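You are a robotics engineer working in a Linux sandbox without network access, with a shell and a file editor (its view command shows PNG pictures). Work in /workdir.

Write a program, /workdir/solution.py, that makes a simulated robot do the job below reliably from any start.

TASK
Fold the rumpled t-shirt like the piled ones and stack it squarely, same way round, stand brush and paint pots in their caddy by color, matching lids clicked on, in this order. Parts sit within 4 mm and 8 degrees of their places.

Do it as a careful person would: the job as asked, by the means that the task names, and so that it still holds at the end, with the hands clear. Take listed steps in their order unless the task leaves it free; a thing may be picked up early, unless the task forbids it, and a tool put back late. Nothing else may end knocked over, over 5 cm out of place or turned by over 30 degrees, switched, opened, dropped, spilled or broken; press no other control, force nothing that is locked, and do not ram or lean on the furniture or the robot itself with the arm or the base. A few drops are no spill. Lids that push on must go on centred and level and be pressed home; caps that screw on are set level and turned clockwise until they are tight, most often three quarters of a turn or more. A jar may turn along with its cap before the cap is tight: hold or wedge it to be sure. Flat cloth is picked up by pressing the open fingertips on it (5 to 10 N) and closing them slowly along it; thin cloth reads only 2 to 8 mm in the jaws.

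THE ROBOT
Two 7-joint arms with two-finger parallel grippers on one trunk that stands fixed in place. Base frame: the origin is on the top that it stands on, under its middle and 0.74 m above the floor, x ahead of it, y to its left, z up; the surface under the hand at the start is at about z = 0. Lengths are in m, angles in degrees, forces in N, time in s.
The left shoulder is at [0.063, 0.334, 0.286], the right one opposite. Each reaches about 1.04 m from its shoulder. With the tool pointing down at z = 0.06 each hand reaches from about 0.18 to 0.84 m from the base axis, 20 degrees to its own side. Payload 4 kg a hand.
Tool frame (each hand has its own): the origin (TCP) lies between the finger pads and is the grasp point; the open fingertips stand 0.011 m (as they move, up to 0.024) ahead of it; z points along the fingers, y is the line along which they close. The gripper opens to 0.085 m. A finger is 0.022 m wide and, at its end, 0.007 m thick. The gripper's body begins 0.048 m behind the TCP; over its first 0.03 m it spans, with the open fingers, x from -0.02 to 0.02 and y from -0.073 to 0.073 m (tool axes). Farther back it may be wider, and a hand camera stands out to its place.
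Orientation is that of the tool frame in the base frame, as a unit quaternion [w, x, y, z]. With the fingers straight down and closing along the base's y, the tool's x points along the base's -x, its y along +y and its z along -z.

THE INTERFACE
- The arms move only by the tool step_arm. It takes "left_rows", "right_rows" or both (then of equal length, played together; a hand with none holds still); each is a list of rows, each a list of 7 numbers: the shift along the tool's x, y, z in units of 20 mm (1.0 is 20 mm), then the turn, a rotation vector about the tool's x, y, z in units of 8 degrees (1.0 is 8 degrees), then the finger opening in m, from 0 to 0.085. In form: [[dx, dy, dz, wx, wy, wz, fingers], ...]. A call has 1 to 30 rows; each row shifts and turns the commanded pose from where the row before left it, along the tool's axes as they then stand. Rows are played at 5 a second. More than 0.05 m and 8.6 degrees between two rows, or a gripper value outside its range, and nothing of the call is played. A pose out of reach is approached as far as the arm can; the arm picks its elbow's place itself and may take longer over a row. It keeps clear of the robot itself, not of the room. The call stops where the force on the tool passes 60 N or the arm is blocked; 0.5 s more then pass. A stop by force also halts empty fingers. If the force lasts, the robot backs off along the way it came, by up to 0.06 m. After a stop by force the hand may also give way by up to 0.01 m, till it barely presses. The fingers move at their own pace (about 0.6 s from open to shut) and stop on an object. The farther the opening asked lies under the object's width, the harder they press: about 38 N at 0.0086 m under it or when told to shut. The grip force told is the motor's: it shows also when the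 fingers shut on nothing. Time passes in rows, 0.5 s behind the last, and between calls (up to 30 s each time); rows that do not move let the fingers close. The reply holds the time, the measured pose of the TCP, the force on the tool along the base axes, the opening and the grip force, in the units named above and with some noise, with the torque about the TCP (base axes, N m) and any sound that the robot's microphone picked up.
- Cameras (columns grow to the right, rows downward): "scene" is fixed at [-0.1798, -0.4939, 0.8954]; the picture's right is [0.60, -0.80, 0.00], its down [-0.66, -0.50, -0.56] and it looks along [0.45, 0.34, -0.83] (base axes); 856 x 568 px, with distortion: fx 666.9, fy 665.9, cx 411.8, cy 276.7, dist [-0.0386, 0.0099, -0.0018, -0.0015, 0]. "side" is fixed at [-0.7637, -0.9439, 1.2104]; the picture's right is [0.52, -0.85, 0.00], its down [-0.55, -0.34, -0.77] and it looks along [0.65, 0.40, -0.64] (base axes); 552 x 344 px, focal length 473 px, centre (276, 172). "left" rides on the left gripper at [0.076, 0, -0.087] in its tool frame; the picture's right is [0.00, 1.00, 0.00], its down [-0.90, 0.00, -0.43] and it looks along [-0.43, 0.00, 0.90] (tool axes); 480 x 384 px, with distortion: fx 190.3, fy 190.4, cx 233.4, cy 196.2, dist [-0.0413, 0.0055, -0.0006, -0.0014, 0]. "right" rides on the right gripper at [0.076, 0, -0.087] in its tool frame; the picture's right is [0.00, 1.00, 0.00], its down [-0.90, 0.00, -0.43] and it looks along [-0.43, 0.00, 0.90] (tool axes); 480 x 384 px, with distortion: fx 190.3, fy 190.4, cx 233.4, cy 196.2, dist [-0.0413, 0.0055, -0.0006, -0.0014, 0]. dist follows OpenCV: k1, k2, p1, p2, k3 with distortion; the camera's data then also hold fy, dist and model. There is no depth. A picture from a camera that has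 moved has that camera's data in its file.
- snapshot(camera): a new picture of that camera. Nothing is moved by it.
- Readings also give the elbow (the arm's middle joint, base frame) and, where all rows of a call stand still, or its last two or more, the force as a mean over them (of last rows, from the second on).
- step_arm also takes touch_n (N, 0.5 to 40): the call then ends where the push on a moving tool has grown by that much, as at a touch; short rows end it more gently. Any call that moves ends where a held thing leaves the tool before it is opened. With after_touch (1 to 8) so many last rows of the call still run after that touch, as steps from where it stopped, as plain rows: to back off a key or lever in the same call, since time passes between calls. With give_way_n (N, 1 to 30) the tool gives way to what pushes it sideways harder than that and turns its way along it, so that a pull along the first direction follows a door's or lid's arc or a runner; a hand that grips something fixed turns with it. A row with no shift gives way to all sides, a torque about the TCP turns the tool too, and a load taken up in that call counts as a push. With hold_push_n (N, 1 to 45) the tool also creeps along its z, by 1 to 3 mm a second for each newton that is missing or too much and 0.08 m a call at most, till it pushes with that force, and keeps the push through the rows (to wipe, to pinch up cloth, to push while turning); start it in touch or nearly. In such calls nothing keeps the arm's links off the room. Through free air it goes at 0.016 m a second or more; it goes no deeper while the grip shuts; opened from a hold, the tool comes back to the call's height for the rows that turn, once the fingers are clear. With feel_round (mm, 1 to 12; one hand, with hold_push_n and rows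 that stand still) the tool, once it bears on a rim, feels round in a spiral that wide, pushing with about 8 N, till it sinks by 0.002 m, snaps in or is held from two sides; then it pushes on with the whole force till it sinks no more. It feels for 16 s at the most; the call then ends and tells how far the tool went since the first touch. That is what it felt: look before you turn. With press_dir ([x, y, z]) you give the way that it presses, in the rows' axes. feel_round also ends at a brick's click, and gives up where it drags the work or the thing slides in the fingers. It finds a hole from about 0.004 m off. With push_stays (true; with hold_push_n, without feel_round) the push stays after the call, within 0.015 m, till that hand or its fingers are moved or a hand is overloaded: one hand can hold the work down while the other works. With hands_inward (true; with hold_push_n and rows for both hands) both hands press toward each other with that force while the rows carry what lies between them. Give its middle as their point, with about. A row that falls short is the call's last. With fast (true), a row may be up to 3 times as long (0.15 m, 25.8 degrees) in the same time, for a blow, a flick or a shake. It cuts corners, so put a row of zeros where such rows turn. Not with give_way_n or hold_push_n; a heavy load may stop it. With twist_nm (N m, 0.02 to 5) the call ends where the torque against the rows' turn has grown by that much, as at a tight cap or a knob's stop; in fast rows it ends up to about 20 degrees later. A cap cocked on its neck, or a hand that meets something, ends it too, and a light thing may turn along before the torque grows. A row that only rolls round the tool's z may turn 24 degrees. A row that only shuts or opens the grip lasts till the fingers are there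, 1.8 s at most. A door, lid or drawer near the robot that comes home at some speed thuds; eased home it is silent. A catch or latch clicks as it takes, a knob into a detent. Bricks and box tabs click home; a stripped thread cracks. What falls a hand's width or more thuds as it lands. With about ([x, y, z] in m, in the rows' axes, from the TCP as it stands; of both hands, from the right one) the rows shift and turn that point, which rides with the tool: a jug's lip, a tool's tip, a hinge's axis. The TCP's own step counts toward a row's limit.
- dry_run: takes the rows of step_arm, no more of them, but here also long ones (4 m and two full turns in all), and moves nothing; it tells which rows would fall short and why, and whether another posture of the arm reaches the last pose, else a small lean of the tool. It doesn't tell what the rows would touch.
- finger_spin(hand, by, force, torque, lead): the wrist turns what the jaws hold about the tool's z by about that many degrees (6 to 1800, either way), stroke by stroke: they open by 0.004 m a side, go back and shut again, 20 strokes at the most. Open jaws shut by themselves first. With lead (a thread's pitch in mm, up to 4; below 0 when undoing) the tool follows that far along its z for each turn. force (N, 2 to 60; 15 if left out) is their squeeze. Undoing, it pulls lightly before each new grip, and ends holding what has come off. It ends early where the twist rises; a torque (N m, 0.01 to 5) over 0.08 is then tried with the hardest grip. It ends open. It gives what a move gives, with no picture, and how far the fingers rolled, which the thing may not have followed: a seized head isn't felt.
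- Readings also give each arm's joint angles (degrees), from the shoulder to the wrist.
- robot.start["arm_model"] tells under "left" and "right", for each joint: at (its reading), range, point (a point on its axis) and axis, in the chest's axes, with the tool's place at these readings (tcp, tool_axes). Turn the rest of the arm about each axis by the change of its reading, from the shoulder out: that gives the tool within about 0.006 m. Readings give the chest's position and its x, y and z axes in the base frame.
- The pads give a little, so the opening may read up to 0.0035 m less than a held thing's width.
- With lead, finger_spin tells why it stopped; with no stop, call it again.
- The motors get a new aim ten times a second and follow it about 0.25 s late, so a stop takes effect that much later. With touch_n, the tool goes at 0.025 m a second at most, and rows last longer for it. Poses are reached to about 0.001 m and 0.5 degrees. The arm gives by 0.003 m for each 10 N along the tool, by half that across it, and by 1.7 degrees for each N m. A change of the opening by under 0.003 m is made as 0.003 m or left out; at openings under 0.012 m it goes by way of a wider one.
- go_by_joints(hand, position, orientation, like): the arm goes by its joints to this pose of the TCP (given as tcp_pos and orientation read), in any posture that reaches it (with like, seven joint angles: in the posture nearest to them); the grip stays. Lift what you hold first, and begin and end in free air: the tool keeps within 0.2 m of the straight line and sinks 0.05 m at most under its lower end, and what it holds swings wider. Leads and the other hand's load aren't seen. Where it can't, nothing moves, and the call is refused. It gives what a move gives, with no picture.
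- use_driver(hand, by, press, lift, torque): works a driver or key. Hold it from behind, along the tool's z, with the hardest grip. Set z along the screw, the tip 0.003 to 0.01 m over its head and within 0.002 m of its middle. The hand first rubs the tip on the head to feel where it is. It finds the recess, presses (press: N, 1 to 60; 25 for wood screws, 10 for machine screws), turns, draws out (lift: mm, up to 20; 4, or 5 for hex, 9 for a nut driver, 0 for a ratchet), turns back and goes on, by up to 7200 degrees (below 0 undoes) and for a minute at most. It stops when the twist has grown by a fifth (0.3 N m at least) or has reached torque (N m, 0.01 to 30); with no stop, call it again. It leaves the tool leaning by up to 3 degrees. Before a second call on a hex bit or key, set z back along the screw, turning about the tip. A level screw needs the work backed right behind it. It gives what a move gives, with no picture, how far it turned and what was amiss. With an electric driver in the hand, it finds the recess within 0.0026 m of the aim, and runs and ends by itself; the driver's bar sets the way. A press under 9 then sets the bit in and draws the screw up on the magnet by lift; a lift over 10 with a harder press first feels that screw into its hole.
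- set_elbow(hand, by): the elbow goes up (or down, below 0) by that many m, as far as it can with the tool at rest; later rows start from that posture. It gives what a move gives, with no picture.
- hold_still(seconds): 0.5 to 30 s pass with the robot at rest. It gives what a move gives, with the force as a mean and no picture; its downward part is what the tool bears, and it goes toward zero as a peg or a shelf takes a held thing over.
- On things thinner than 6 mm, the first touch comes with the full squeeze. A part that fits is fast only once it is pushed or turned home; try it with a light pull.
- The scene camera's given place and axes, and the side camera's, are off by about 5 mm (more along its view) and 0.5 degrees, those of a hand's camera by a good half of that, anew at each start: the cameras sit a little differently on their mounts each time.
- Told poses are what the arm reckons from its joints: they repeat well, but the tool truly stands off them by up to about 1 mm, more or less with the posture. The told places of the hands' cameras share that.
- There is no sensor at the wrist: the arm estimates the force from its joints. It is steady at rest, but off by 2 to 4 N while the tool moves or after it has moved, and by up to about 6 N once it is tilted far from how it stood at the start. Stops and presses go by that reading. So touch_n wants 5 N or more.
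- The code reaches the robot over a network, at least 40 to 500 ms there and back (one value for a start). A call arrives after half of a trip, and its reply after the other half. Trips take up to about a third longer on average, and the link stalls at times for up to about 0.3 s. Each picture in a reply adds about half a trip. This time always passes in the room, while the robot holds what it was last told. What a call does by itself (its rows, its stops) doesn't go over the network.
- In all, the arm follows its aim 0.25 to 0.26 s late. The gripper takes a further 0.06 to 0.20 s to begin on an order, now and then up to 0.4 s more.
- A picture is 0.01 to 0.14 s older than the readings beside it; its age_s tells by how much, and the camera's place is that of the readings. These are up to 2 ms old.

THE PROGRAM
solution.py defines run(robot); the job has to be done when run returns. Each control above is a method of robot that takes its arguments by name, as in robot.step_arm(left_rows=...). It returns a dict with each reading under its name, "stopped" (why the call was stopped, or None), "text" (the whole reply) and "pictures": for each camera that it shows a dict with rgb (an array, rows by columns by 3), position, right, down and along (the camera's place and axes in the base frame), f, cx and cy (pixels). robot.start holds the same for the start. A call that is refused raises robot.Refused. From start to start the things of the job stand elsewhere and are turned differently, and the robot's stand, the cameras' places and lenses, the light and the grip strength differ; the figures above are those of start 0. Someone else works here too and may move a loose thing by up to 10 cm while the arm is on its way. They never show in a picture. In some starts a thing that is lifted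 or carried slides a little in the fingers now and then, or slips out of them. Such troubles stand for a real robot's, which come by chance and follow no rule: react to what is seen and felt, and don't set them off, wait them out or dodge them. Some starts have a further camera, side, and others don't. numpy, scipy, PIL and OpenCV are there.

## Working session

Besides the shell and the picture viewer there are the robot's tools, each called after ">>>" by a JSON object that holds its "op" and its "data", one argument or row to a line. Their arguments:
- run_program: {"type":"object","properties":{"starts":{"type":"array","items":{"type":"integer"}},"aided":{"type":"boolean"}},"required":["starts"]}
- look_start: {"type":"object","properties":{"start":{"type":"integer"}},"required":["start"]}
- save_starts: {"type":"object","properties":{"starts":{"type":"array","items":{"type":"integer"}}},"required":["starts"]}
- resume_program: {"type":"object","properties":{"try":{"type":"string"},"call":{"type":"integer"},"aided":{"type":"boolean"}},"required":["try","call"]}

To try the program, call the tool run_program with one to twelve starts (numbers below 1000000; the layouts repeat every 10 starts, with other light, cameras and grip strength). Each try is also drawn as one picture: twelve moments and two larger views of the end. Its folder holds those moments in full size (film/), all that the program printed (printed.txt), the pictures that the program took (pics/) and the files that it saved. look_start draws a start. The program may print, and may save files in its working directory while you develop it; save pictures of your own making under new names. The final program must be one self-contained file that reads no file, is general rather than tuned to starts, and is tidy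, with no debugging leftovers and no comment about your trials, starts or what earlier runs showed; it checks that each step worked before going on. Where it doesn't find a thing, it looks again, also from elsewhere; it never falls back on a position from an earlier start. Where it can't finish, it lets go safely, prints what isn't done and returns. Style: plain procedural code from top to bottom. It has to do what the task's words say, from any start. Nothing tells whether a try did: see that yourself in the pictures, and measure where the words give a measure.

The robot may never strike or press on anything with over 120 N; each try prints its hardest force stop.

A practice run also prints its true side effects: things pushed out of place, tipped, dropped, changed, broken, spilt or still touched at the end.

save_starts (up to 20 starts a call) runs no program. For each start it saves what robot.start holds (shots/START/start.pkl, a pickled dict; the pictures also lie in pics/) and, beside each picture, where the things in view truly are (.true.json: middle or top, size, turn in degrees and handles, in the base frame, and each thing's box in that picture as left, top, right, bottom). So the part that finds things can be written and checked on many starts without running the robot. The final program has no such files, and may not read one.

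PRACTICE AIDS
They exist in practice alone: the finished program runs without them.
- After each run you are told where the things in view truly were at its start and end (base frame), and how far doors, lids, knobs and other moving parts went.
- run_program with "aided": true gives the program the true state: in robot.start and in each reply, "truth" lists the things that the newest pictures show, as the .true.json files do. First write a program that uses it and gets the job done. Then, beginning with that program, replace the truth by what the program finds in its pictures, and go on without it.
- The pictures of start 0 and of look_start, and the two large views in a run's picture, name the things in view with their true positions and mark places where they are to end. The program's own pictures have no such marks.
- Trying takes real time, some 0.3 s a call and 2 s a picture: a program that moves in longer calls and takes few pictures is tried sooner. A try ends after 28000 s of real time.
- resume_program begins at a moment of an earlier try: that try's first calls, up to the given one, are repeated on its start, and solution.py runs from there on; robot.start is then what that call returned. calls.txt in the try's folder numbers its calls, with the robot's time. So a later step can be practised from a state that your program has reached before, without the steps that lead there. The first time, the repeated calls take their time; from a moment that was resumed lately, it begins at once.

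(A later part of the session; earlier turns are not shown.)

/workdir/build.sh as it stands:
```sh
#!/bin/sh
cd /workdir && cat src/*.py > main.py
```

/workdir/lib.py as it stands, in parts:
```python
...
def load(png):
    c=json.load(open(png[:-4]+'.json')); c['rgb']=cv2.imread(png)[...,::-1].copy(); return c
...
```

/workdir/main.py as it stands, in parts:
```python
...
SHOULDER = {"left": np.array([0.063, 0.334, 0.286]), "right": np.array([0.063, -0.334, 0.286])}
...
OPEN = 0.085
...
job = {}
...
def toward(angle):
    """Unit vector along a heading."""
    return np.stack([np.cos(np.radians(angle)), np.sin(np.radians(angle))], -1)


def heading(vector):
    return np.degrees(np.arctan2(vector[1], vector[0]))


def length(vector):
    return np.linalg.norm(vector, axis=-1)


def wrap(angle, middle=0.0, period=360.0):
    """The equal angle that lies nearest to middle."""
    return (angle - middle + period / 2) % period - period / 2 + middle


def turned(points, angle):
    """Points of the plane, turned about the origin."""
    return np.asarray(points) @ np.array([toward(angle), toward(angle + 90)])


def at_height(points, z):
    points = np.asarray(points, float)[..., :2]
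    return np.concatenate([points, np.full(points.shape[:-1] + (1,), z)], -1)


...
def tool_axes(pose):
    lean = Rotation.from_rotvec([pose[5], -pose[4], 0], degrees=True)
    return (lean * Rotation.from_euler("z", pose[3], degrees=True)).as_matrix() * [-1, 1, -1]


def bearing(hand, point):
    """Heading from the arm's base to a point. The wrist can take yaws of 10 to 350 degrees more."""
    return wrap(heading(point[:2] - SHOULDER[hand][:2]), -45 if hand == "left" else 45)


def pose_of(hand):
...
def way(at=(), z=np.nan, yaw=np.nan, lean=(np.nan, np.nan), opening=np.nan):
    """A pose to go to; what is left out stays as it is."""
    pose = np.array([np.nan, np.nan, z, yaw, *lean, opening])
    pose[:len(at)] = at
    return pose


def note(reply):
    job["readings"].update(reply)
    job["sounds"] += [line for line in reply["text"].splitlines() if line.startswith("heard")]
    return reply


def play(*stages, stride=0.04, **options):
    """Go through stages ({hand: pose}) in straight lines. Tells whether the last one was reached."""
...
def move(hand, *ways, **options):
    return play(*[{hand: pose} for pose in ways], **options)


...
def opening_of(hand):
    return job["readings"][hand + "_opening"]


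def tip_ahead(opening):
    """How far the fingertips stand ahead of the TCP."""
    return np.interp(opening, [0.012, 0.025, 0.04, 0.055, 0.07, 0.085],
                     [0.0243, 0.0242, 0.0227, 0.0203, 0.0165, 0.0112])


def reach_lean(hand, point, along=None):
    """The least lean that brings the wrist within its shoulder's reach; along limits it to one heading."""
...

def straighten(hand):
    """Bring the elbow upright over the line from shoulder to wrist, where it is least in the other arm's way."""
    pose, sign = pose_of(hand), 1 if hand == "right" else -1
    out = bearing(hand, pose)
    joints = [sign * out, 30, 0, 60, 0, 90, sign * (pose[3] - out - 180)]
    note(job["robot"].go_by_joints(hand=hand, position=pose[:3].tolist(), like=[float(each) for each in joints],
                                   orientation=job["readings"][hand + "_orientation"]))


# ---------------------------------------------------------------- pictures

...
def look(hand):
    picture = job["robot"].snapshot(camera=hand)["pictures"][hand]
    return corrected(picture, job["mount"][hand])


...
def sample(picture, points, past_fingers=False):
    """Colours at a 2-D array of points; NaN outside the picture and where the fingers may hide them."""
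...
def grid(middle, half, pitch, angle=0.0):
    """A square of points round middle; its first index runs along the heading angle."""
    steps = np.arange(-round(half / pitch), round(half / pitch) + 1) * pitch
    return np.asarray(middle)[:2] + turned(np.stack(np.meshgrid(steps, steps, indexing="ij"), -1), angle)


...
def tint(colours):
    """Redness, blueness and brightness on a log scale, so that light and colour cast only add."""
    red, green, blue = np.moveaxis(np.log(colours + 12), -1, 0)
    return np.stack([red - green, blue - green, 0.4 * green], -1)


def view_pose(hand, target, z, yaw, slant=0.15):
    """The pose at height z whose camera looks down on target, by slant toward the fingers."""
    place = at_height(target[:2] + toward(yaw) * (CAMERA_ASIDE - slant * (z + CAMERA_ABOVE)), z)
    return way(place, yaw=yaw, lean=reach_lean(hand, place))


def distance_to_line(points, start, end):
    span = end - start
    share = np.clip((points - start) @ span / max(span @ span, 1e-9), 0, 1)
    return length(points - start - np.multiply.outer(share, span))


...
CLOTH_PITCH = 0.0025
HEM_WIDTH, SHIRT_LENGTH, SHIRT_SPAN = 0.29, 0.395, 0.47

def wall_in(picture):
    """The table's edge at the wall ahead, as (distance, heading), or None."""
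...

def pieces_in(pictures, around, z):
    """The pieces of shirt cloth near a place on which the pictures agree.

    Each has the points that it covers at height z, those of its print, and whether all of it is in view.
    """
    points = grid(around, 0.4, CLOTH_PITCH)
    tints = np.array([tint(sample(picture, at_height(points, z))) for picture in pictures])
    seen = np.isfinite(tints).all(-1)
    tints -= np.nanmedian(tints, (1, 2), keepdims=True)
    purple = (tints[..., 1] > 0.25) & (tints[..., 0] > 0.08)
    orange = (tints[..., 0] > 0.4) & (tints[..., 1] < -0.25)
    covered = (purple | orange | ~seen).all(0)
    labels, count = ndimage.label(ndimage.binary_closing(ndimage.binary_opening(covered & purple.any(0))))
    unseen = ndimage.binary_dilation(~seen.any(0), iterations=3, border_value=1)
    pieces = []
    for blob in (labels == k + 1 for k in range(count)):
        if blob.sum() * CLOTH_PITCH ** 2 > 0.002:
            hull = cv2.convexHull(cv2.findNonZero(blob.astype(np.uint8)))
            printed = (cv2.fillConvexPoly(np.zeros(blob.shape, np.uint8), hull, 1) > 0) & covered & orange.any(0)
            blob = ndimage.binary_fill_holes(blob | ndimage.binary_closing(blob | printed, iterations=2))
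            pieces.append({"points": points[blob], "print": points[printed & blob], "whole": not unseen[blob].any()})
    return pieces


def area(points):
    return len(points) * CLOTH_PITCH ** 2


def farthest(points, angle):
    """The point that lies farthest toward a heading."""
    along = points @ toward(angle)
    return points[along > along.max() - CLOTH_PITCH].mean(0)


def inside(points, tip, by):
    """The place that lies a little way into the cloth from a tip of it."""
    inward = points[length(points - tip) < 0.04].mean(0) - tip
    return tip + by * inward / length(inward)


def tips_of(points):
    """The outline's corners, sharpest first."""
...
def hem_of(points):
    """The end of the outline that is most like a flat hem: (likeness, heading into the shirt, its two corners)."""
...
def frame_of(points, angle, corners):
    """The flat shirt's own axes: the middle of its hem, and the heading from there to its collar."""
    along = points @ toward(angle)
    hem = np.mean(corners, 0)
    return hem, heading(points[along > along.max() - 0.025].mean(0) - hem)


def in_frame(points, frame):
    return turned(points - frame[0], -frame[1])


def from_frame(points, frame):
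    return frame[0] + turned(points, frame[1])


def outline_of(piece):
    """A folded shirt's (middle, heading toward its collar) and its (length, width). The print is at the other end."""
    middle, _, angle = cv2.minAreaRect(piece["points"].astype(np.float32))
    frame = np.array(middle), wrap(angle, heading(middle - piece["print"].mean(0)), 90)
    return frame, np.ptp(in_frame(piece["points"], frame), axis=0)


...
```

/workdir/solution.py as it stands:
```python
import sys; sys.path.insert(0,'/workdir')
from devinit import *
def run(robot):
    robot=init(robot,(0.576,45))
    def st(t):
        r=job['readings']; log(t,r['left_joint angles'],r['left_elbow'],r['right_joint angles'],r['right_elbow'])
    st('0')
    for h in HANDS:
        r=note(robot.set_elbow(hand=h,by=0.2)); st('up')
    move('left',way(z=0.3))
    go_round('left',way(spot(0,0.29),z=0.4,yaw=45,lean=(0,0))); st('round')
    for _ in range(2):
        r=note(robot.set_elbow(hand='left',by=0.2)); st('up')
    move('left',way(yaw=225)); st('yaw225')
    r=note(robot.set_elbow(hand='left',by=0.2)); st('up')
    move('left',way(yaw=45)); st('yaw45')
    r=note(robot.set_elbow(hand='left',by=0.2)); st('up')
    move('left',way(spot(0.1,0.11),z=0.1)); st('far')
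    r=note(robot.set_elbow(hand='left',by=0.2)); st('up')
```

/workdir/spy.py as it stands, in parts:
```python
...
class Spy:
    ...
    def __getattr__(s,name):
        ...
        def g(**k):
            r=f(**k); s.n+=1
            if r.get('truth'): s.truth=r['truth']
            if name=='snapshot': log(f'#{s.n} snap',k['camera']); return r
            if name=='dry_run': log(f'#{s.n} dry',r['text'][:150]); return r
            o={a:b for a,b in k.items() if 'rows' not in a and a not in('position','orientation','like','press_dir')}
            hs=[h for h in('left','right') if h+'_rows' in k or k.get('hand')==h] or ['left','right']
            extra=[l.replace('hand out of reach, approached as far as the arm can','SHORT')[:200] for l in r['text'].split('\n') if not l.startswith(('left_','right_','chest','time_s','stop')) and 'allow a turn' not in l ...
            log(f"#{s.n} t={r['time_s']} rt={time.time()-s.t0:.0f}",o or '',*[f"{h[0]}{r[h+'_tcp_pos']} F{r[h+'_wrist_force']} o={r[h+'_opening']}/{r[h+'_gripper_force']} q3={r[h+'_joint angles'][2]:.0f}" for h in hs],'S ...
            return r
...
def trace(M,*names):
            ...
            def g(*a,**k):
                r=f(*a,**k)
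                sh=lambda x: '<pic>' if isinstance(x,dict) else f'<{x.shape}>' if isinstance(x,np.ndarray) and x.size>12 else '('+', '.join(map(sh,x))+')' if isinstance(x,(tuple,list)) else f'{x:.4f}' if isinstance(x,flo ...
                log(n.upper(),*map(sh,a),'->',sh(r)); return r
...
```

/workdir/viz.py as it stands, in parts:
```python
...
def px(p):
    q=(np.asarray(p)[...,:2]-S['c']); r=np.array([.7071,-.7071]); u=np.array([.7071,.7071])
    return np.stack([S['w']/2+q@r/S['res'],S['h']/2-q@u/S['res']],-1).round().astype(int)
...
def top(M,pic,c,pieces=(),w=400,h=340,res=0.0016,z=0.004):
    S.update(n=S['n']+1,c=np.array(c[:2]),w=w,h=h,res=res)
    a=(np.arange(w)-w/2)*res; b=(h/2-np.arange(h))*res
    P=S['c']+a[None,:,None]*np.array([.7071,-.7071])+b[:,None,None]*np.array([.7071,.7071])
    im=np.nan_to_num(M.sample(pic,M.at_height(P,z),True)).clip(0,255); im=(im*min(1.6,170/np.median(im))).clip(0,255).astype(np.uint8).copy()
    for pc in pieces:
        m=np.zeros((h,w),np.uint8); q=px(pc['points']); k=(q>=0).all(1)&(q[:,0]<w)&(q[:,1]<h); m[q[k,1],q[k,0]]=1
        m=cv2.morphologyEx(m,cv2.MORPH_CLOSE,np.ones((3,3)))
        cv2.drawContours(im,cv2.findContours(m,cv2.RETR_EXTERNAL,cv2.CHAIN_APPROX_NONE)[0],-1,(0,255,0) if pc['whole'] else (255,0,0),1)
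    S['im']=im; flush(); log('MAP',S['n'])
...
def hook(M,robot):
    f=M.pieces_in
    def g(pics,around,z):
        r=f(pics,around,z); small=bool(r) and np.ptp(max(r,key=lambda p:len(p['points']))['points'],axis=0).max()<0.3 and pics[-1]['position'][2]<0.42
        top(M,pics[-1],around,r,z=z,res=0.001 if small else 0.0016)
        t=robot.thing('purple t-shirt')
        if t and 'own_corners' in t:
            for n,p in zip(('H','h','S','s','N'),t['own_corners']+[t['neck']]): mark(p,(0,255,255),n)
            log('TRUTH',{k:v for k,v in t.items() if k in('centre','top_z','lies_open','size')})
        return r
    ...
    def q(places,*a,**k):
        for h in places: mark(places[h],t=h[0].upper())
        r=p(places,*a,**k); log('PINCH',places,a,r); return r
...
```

View /workdir/v/a.png

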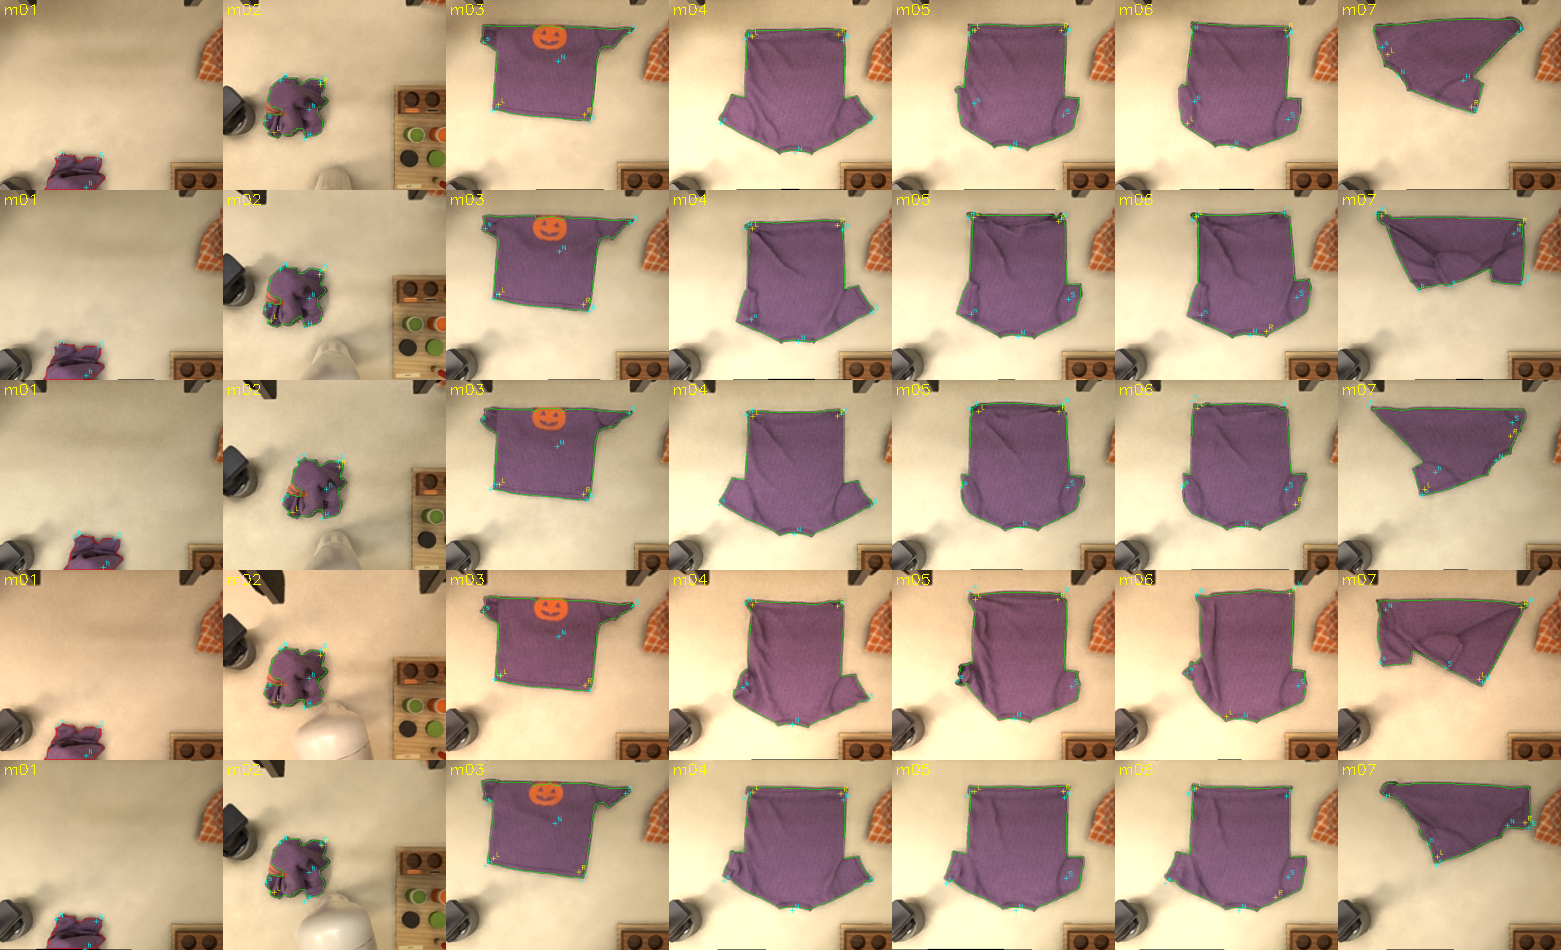

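```bash
cd /workdir; cp -r src src_old1; python - <<'E'
p='src/a_core.py'; s=open(p).read()
a=s.index('def straighten'); b=s.index('# ---------------------------------------------------------------- pictures')
s=s[:a]+'''def raise_elbow(hand):
    """Bring a leaning elbow upright, where it is clear of the wall and of the other arm."""
    for _ in range(3):
        if abs(job["readings"][hand + "_joint angles"][2]) > 22:
            note(job["robot"].set_elbow(hand=hand, by=0.2))


'''+s[b:]
open(p,'w').write(s)

p='src/b1_shirt_see.py'; s=open(p).read()
s=s.replace('HEM_WIDTH, SHIRT_LENGTH, SHIRT_SPAN = 0.29, 0.395, 0.47','HEM_WIDTH, SHIRT_LENGTH = 0.29, 0.395')
a=s.index('def pieces_in'); b=s.index('def area')
s=s[:a]+'''def pieces_in(picture, around, z):
    """The pieces of shirt cloth near a place.

    Each has the points that it covers at height z, those of its print, those that lie in the
    shade of a crease, and whether all of it is in view.
    """
    points = grid(around, 0.4, CLOTH_PITCH)
    tints = tint(sample(picture, at_height(points, z)))
    unseen = ndimage.binary_dilation(np.isnan(tints[..., 0]), iterations=3, border_value=1)
    tints = np.nan_to_num(tints - np.nanmedian(tints, (0, 1)))
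    purple = (tints[..., 1] > 0.25) & (tints[..., 0] > 0.08)
    orange = (tints[..., 0] > 0.4) & (tints[..., 1] < -0.25)
    creased = ndimage.median_filter(tints[..., 2], 11) - ndimage.uniform_filter(tints[..., 2], 2) > 0.05
    labels, count = ndimage.label(ndimage.binary_closing(ndimage.binary_opening(purple)))
    pieces = []
    for blob in (labels == k + 1 for k in range(count)):
        if blob.sum() * CLOTH_PITCH ** 2 > 0.002:
            hull = cv2.convexHull(cv2.findNonZero(blob.astype(np.uint8)))
            printed = ndimage.binary_dilation(cv2.fillConvexPoly(np.zeros(blob.shape), hull, 1), iterations=2) & orange
            whole = ndimage.binary_fill_holes(blob | ndimage.binary_closing(blob | printed, iterations=2))
            pieces.append({"points": points[whole], "print": points[printed & whole], "whole": not unseen[whole].any(),
                           "creases": points[creased & ndimage.binary_erosion(blob, iterations=3)]})
    return pieces


'''+s[b:]
open(p,'w').write(s)
E
cat > src/b2_shirt_do.py <<'E'


# ---------------------------------------------------------------- spreading the shirt

WORK_MIDDLE = 0.28
SLACK_SPAN = 0.41
FOLD_MIDDLE = 0.05
SIDE = {"left": -1, "right": 1}
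HANG_HEIGHT, CLEAR_HEIGHT, LAID_HEIGHT = 0.42, 0.12, 0.032


def spot(aside, back):
    """A place on the table, so far to the right of the free part's middle and back from the wall."""
    distance, ahead = job["wall"]
    return turned((distance - back, -WORK_MIDDLE - aside), ahead)


def aside_of(place):
    return (place - spot(0, 0)) @ toward(job["wall"][1] - 90)


def yaw_near(hand, point, wanted):
    """The yaw nearest to the wanted one that the wrist can take at a point."""
    out = bearing(hand, point)
    return np.clip(wrap(wanted, out + 180), out + 18, out + 342)


def find_wall():
    for place, yaw in (((0.38, 0.0), 135), ((0.36, 0.08), 90), ((0.42, 0.04), 45)):
        move("left", way(place, z=0.33, yaw=yaw))
        job["wall"] = wall_in(look("left"))
        if job["wall"] is not None:
            return
    raise RuntimeError("the table's far edge is not to be seen")


def park(hand):
    """A pose beside the free part of the table, out of the other arm's way."""
    place = spot(0.3 * SIDE[hand], 0.4 if hand == "right" else 0.18)
    return way(place, z=0.3, yaw=bearing(hand, place) + 180, lean=(0, 0))


def cloth_view(around):
    low = {hand: way(z=CLEAR_HEIGHT) for hand in HANDS if pose_of(hand)[2] < CLEAR_HEIGHT - 0.01}
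    view = view_pose("left", around, 0.4, job["wall"][1], 0.17)
    view[6] = OPEN
    if not play(*[low] * bool(low), {"left": view, "right": park("right")}):
        move("right", park("right"))
        move("left", view)
    picture = look("left")
    for hand in HANDS:
        raise_elbow(hand)
    return picture


def see_shirt(first=None):
    """Look for the shirt from above till all of it shows."""
    ahead = job["wall"][1]
    for around in (spot(0, 0.29) if first is None else first, spot(-0.05, 0.45), spot(0.1, 0.4), spot(-0.15, 0.25)):
        for _ in range(3):
            pieces = [piece for piece in pieces_in(cloth_view(around), around, 0.004)
                      if aside_of(piece["points"].mean(0)) > -0.36]
            if not pieces:
                break
            shirt = max(pieces, key=lambda piece: len(piece["points"]))
            if shirt["whole"]:
                return shirt
            around = (farthest(shirt["points"], ahead) + farthest(shirt["points"], ahead + 180)) / 2
            around -= toward(ahead - 90) * aside_of(around)
    raise RuntimeError("the shirt is not to be seen")


def holds_cloth(hand):
    return job["opening"][hand] == 0 and opening_of(hand) > 0.001


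def at_fingertips(point, yaw, lean, opening):
    """The pose that has the fingertips' lowest edge at a point."""
    axes = tool_axes(way(yaw=yaw, lean=lean))
    place = point + [0, 0, 0.011 * abs(axes[2, 0]) + opening / 2 * abs(axes[2, 1])] - axes[:, 2] * tip_ahead(opening)
    return way(place, yaw=yaw, lean=lean, opening=opening)


def pinch(places, yaws, opening=0.03, leans=None, ground=0.0):
    """Press the open fingertips on the cloth and close them along it. Tells whether all hands hold it."""
    leans = {hand: reach_lean(hand, at_height(places[hand], ground + 0.025)) + (leans[hand] if leans else 0)
             for hand in places}

    def stage(opening, z, **more):
        return dict({hand: at_fingertips(at_height(places[hand], ground + z), yaws[hand], leans[hand], opening)
                     for hand in places}, **more)

    if play(stage(opening, 0.09), stage(opening, 0.015)):
        play(stage(opening, -0.001, stride=0.007), stage(0, -0.001))
    return all(holds_cloth(hand) for hand in places)


def release(hands, opening=0.035):
    play(*[{hand: way(opening=opening) for hand in hands}] * 2,
         {hand: way(z=max(pose_of(hand)[2] + 0.06, CLEAR_HEIGHT)) for hand in hands})


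def hands_for(places):
    """Give the left hand the place that lies farther to the left."""
    return dict(zip(HANDS, sorted(places, key=lambda place: -place @ toward(job["wall"][1] + 70))))


def hang_and_lay(places, outward, drop, middle, stretch=False):
    """Lift the shirt by two places, let it hang free and lay it down toward the wall (outward) or the robot."""
    ahead = job["wall"][1]
    line = places["right"] - places["left"]
    yaws = {hand: yaw_near(hand, places[hand], heading(line) + 180) for hand in HANDS}
    turn = wrap(ahead - 90 - heading(line))

    def stage(span, back, z, **more):
        spots = {hand: spot(middle + SIDE[hand] * span / 2, back) for hand in HANDS}
        return dict({hand: way(spots[hand], z=z, yaw=yaw, lean=reach_lean(hand, at_height(spots[hand], z)))
                     for hand in HANDS for yaw in [yaw_near(hand, spots[hand], yaws[hand] + turn)]}, **more)

    span = length(line) - 0.002
    if pinch(places, yaws) and play(stage(span, 0.29, HANG_HEIGHT)):
        if stretch and span < SLACK_SPAN:
            taut = not play(stage(SLACK_SPAN, 0.29, HANG_HEIGHT, stride=0.005), touch_n=5)
            span = length((pose_of("left") - pose_of("right"))[:2]) - 0.02 * taut
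        first, last = (0.11 + drop, 0.11) if outward else (0.08, 0.44)
        if all(map(holds_cloth, HANDS)):
            play(stage(span, first, HANG_HEIGHT), stage(span, first, drop), stage(span, last, LAID_HEIGHT))
    lay_down()


def lay_down():
    """Let go of the cloth, but not from a height. What hangs from one hand is trailed across the table."""
    holding_high = [hand for hand in HANDS if holds_cloth(hand) and pose_of(hand)[2] > CLEAR_HEIGHT]
    empty = [hand for hand in HANDS if hand not in holding_high and job["opening"][hand] < OPEN]
    if empty:
        release(empty)
    if len(holding_high) == 1:
        hand, other = HANDS if holding_high == ["left"] else HANDS[::-1]
        play({other: park(other)})
        place = spot(-0.1 * SIDE[hand], 0.28)
        go_round(hand, way(place, z=HANG_HEIGHT, yaw=yaw_near(hand, place, pose_of(hand)[3]), lean=(0, 0)))
    if holding_high:
        play({hand: way(spot(0.2 * SIDE[hand], 0.28), z=LAID_HEIGHT) for hand in holding_high})
        release(holding_high)


def go_round(hand, goal, **options):
    """Go to a pose at height on a curve round the arm's own base."""
    now, base = pose_of(hand), SHOULDER[hand][:2]
    goal = np.where(np.isnan(goal), now, goal)
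    first, last = ([bearing(hand, pose), length(pose[:2] - base), *pose[2:]] for pose in (now, goal))
    ways = []
    for share in np.linspace(0, 1, 2 + int(abs(last[0] - first[0]) / 20))[1:]:
        angle, radius, *rest = np.add(np.multiply(first, 1 - share), np.multiply(last, share))
        radius += (0.2 - radius) * (1 - abs(2 * share - 1)) * (abs(last[0] - first[0]) > 45)
        ways.append(np.r_[base + radius * toward(angle), rest])
    return move(hand, *ways, **options)


def hang_by_one(place, ground=0.0):
    """Lift the shirt by one place and trail it across the free part of the table."""
    yaw = bearing("left", place) + 90
    go_round("left", way(place, z=0.25, yaw=yaw, lean=reach_lean("left", at_height(place, 0.25))))
    if pinch({"left": place}, {"left": yaw}, ground=ground):
        move("left", way(z=0.3))
    lay_down()


def hang_by_tips(points, attempt):
    """Hang the shirt up by two tips that lie far apart. After a diagonal fold, take another pair."""
    tips = [inside(points, tip, 0.012) for tip in tips_of(points)]
    pairs = sorted(itertools.combinations(tips, 2), key=lambda pair: -length(pair[0] - pair[1]))
    if attempt:
        pairs = [pair for pair in pairs if length(pair[0] - pair[1]) < 0.4] or pairs
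    places = hands_for(pairs[0])
    if length(places["left"] - places["right"]) < 0.16 or aside_of(places["right"]) < -0.18:
        hang_by_one(places["right"])
    else:
        hang_and_lay(places, True, 0.33, 0, stretch=True)


def hang_by_hem(shirt, angle, corners):
    """Hang the shirt up by its hem and lay it down on its other side; its sleeves fall open that way."""
    places = hands_for([inside(shirt["points"], corner, 0.017) for corner in corners])
    hem_is_near = toward(angle - 90) @ (places["right"] - places["left"]) > 0
    hang_and_lay(places, hem_is_near, SHIRT_LENGTH - 0.015, FOLD_MIDDLE)


def spread_shirt():
    """Hang the shirt up and lay it down till it lies flat on its face. Returns its own axes, and the shirt."""
    by_hem = 0
    for attempt in range(16):
        shirt = see_shirt()
        points = shirt["points"]
        likeness, angle, corners = hem_of(points)
        if likeness < 0.86 or area(points) < 0.06 or by_hem == 5:
            hang_by_tips(points, attempt)
            by_hem = 0
            continue
        frame = frame_of(points, angle, corners)
        along, across = in_frame(points, frame).T
        if (by_hem and area(shirt["print"]) < 0.001 and along.max() > SHIRT_LENGTH - 0.06
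                and min(across.max(), -across.min()) > HEM_WIDTH / 2 + 0.015 / by_hem
                and abs(wrap(frame[1] - job["wall"][1], 0, 180)) < 12):
            return frame, shirt
        hang_by_hem(shirt, angle, corners)
        by_hem += 1
    raise RuntimeError("the shirt does not come to lie flat")


# ---------------------------------------------------------------- folding and stacking the shirt

FOLDED = np.array([0.2, 0.176])
PILE_TOP = 0.04


def fold_over(starts, ends, yaws, thickness, leans=None):
    """Pinch the cloth, carry it over in an arc and let go."""
    arc = []
    for angle in np.linspace(0, 180, 13)[1:]:
        arc.append({})
        for hand, start in starts.items():
            level, rise = toward(angle) * [-0.5, 0.36] + [0.5, 0]
            place = at_height(start + (ends[hand] - start) * level,
                              length(ends[hand] - start) * rise + thickness * angle / 180)
            lean = reach_lean(hand, place + [0, 0, 0.025]) + (leans[hand] if leans else 0)
            arc[-1][hand] = at_fingertips(place, yaws[hand], lean, 0)
    if pinch(starts, yaws, leans=leans):
        play(*arc)
    release(starts)


def fold_side(frame, shirt, side):
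    """Fold in all that lies beyond the folded width on one side. Returns the shirt as it then lies."""
    edge = FOLDED[1] / 2
    for _ in range(4):
        points = in_frame(shirt["points"], frame) * [1, side]
        beyond = points[points[:, 1] > edge + 0.012]
        if area(beyond) < 0.0003:
            break
        tips = [farthest(beyond, 135), farthest(beyond[beyond[:, 0] > beyond[:, 0].mean()], 80)]
        if length(tips[0] - tips[1]) < 0.18:
            tips = [farthest(beyond, 90)]
        tips = sorted((inside(points, tip, 0.014) for tip in tips),
                      key=lambda tip: -from_frame(tip, frame) @ toward(job["wall"][1]))
        starts = {hand: from_frame(tip * [1, side], frame) for hand, tip in zip(HANDS, tips)}
        ends = {hand: from_frame([tip[0], (2 * edge - tip[1]) * side], frame) for hand, tip in zip(HANDS, tips)}
        along = wrap(frame[1], job["wall"][1], 180)
        fold_over(starts, ends, {"left": along, "right": along + 180}, 0.012)
        shirt = see_shirt(from_frame([SHIRT_LENGTH / 2, 0], frame))
    return shirt


def is_oblong(shirt, frame, size, tolerance):
    """Whether the shirt fills an oblong of about that length and width in its own axes."""
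    extent = np.ptp(in_frame(shirt["points"], frame), axis=0)
    return (abs(extent - size) < tolerance).all() and area(shirt["points"]) > 0.83 * extent.prod()


def fold_half(frame, shirt):
    """Fold the strip's hem up to just short of its collar. Returns the shirt as it then lies."""
    points = in_frame(shirt["points"], frame)
    crease = points[:, 0].max() - FOLDED[0]
    hem = points[points[:, 0] < points[:, 0].min() + 0.06, 1]
    rightward = wrap(frame[1], job["wall"][1], 180) - 90
    starts, ends = {}, {}
    for hand in HANDS:
        across = (hem.min() + hem.max()) / 2 + 0.06 * SIDE[hand] * toward(rightward) @ toward(frame[1] + 90)
        along = points[np.argsort(abs(points[:, 1] - across))[:800], 0].min() + 0.013
        starts[hand] = from_frame([along, across], frame)
        ends[hand] = from_frame([2 * crease - along - 0.022, across], frame)
    fold_over(starts, ends, dict.fromkeys(HANDS, rightward + 180), 0.02,
              {hand: -14 * SIDE[hand] * toward(rightward) for hand in HANDS})
    return see_shirt(from_frame([SHIRT_LENGTH * 0.7, 0], frame))


def pile_view(around, z):
    view = view_pose("left", around, 0.28, bearing("left", around) + 90)
    view[6] = OPEN
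    go_round("left", view)
    return pieces_in(look("left"), around, z)


def see_pile():
    """Look for the pile beside the left arm till all of it shows."""
    for around in np.array([[-0.12, 0.14], [-0.2, 0.1], [-0.16, 0.25]]):
        for _ in range(3):
            pieces = [piece for piece in pile_view(around, PILE_TOP - 0.008)
                      if area(piece["points"]) > 0.01 and len(piece["print"])]
            if not pieces:
                break
            pile = min(pieces, key=lambda piece: length(piece["points"].mean(0) - around))
            if pile["whole"] and length(pile["points"].mean(0) - around) < 0.04:
                return pile
            around = pile["points"].mean(0)
    raise RuntimeError("the pile is not to be seen")


def lift_by_crease(place, collar_way, yaw, ground):
    """Pinch the folded shirt's crease and raise it about its collar end, till it hangs clear of the pile."""
    go_round("left", way(place, z=0.2, yaw=yaw, lean=(0, 0)))
    arc = [way(place + toward(collar_way) * 0.12 * (1 - level), z=ground + 0.03 + 0.17 * rise)
           for level, rise in toward(np.arange(15, 91, 15))]
    return (pinch({"left": place}, {"left": yaw}, 0.04, ground=ground)
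            and move("left", *arc, way(z=PILE_TOP + FOLDED[0] + 0.035), stride=0.025))


def draw_onto_pile(crease, angle):
    """Let the hanging shirt down beyond the pile's collar edge and draw it over that edge, face up."""
    def pose(along, z):
        return at_fingertips(at_height(crease + toward(angle) * along, z), angle - 90, toward(angle) * 22, 0)

    across = toward(angle + 90) * FOLDED[1] / 2
    first = max(along for along in np.arange(0, 0.24, 0.005)
                if distance_to_line(SHOULDER["left"][:2], *(pose(along, 0)[:2] + [across, -across])) > 0.09)
    path = [(first, FOLDED[0]), (0.17, FOLDED[0] - 0.01), (0.12, 0.165), (0.08, 0.12), (0.05, 0.075), (0, 0.065)]
    return (go_round("left", pose(first, PILE_TOP + FOLDED[0] + 0.01), stride=0.025)
            and move("left", *[pose(min(along, first), z) for along, z in path], pose(0, PILE_TOP + 0.012), stride=0.018))


def stack_shirt(frame, shirt, pile):
    """Lay the folded shirt on the pile, and lay it anew while it lies askew. Tells whether it lies well."""
    points = in_frame(shirt["points"], frame)
    edge = points[points[:, 0] < points[:, 0].min() + 0.04, 1]
    across = (edge.min() + edge.max()) / 2
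    place = from_frame([points[abs(points[:, 1] - across) < 0.03, 0].min() + 0.012, across], frame)
    grip = place, frame[1], wrap(frame[1] + 90, 45), 0.0
    pile_frame, _ = outline_of(pile)
    aim = np.array([0.018 - np.ptp(points[:, 0]) / 2, 0])
    for _ in range(3):
        angle = pile_frame[1]
        if not (lift_by_crease(*grip) and draw_onto_pile(from_frame(aim, pile_frame), angle)):
            return False
        release(["left"], 0.04)
        stack = max(pile_view(pile_frame[0], PILE_TOP + 0.012), key=lambda piece: len(piece["points"]))
        outline, creases = (in_frame(stack[part], pile_frame) for part in ("points", "creases"))
        if not 0.7 < area(stack["print"]) / area(pile["print"]) < 1.6:
            return False
        if (abs(outline) < FOLDED / 2 + 0.019).all() and area(creases[creases[:, 0] < 0.03]) < 0.0006:
            return True
        grip = from_frame(aim, pile_frame), angle, angle - 90, PILE_TOP
        aim -= np.clip((outline.min(0) + outline.max(0)) / 2, -0.02, 0.02)
    return False


def fetch_back(pile):
    """Bring the shirt back to the free part of the table from the hand, from the pile or from beside it."""
    if holds_cloth("left") and move("left", way(z=0.3)):
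        return lay_down()
    release(["left"])
    pile_frame, size = outline_of(pile)
    for around in (pile_frame[0], SHOULDER["left"][:2] + 0.2 * toward(-80), spot(-0.08, 0.3)):
        points = np.concatenate([piece["points"] for piece in pile_view(around, 0.02)] + [np.zeros((0, 2))])
        loose = points[(abs(in_frame(points, pile_frame)) > size / 2 + 0.035).any(1)]
        if area(loose) > 0.003:
            return hang_by_one(loose[length(loose - loose.mean(0)).argmin()])
    hang_by_one(pile_frame[0], PILE_TOP)


def fold_shirt():
    find_wall()
    for attempt in range(5):
        frame, shirt = spread_shirt()
        for side in (1, -1):
            shirt = fold_side(frame, shirt, side)
        if not is_oblong(shirt, frame, [SHIRT_LENGTH - 0.02, FOLDED[1]], [0.045, 0.022]):
            continue
        shirt = fold_half(frame, shirt)
        if not is_oblong(shirt, frame, FOLDED, 0.022):
            continue
        pile = see_pile()
        if stack_shirt(frame, shirt, pile):
            return
        if attempt < 4:
            fetch_back(pile)
    raise RuntimeError("the shirt does not come to lie neatly on the pile")
E
./build.sh
python - <<'E'
import re
s=open('/workdir/viz.py').read()
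s=s.replace("def g(pics,around,z):\n        r=f(pics,around,z);","def g(pic,around,z):\n        pics=[pic]; r=f(pic,around,z);")
s=s.replace("m=cv2.morphologyEx(m,cv2.MORPH_CLOSE,np.ones((3,3)))","m=cv2.morphologyEx(m,cv2.MORPH_CLOSE,np.ones((5,5)))\n        q=px(pc['creases']); k=(q>=0).all(1)&(q[:,0]<w)&(q[:,1]<h); im[q[k,1],q[k,0]]=(255,255,255)")
open('/workdir/viz.py','w').write(s)
s=open('/workdir/spy.py').read()
s=s.replace("""q3={r[h+'_joint angles'][2]:.0f}" ""","""q3={r[h+'_joint angles'][2]:.0f} ev={(r[h+'_elbow'][0]+r[h+'_elbow'][1])*.707:.2f}" """)
open('/workdir/spy.py','w').write(s)
E
cat > t11.py <<'E'
import sys; sys.path.insert(0,'/workdir')
import main as M, viz, glob, os
from main import *
from lib import load
os.makedirs('v/t',exist_ok=True); os.chdir('v/t')
fr=(np.array([-0.1078,0.173]),64.72)
for r,z in (('022_start0/pics/108_left.png',0.032),('022_start0/pics/119_left.png',0.052),(sorted(glob.glob('/workdir/runs/024_start0/pics/*left.png'))[-1][14:],0.052),(sorted(glob.glob('/workdir/runs/025_start0/pics/*left.png'))[-3][14:],0.052)):
    pic=load('/workdir/runs/'+r)
    for k in('position','right','down','along'): pic[k]=np.array(pic[k])
    ps=pieces_in(pic,fr[0],z); p=max(ps,key=lambda p:len(p['points'])); viz.top(M,pic,fr[0],ps,z=z,res=0.001)
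    o=in_frame(p['points'],fr); c=in_frame(p['creases'],fr)
    print(r,o.min(0),o.max(0),area(p['print']),in_frame(p['print'],fr).mean(0),area(c[c[:,0]<0.03]))
E
python t11.py; python mont.py v/a.png 4 300 v/t/m0[1-4].png
```

```text
022_start0/pics/108_left.png [-0.0921 -0.0861] [0.0927 0.0863] 0.00353125 [-0.0569 -0.0049] 0.0
022_start0/pics/119_left.png [-0.1375 -0.0909] [0.0894 0.0922] 0.0022812500000000003 [-0.0983 -0.0085] 0.00128125
024_start0/pics/133_left.png [-0.0864 -0.0836] [0.1149 0.0844] 0.003375 [-0.027 -0.004] 0.0
025_start0/pics/135_left.png [-0.1026 -0.0855] [0.0991 0.0857] 0.0034625000000000003 [-0.0439 -0.0038] 0.0
```

View /workdir/v/a.png

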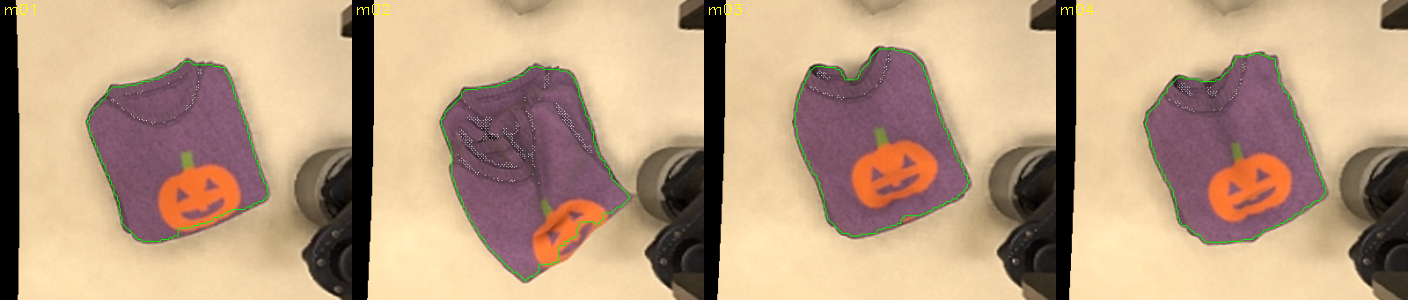

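```bash
cd /workdir; sed -i 's/FOLDED = np.array(\[0.2, 0.176\])/FOLDED = np.array([0.197, 0.176])/; s/area(creases\[creases\[:, 0\] < 0.03\]) < 0.0006/area(creases[creases[:, 0] < 0.03]) < 0.0004/' src/b2_shirt_do.py
python - <<'E'
p='/workdir/src/b2_shirt_do.py'; s=open(p).read()
s=s.replace('''        if stack_shirt(frame, shirt, pile):
            return
''','''        if stack_shirt(frame, shirt, pile):
            return go_round("left", park("left"))
''')
open(p,'w').write(s)
E
cat > src/z_run.py <<'E'


# ---------------------------------------------------------------- the whole job

def clear_hands():
    """Set down what a hand still holds, open the fingers and lift the hands clear."""
    for hand in HANDS:
        if opening_of(hand) > job["opening"][hand] + 0.001:
            move(hand, way(z=LAID_HEIGHT), stride=0.005, touch_n=6)
            move(hand, way(opening=min(opening_of(hand) + 0.02, OPEN)))
        move(hand, way(z=max(pose_of(hand)[2], 0.2)), way(opening=OPEN))


def run(robot):
    job.update({"robot": robot, "readings": dict(robot.start), "sounds": [],
                "opening": dict.fromkeys(HANDS, OPEN), "mount": dict.fromkeys(HANDS, np.zeros(6)),
                "wall": None, "caddy": None, "labels": None, "seated": [], "last seen": {}})
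    steps = [("fold the shirt and stack it", fold_shirt),
             ("stand the brush and the pots in the caddy", fill_caddy),
             ("click the lids on", close_pots)]
    while steps:
        try:
            steps[0][1]()
        except (RuntimeError, robot.Refused) as trouble:
            print(f"Stopped: {trouble}. Not done: {'; '.join(name for name, _ in steps)}.")
            break
        steps.pop(0)
    clear_hands()
E
./build.sh
cat > full.py <<'E'
import sys; sys.path.insert(0,'/workdir')
import main as M, viz
from spy import *
trace(M,'wall_in','hem_of','frame_of','outline_of','is_oblong','stack_shirt','fetch_back','is_seated','after_slide')
def run(robot):
    robot=Spy(robot); viz.hook(M,robot)
    f=M.stack_shirt
    def g(*a):
        r=f(*a); p=robot.snapshot(camera='left')['pictures']['left']; M.cv2.imwrite('stack.png',p['rgb'][...,::-1]); return r
    M.stack_shirt=g
    M.run(robot)
E
cp full.py solution.py; python -c "import solution"
```

```text
(no output)
```

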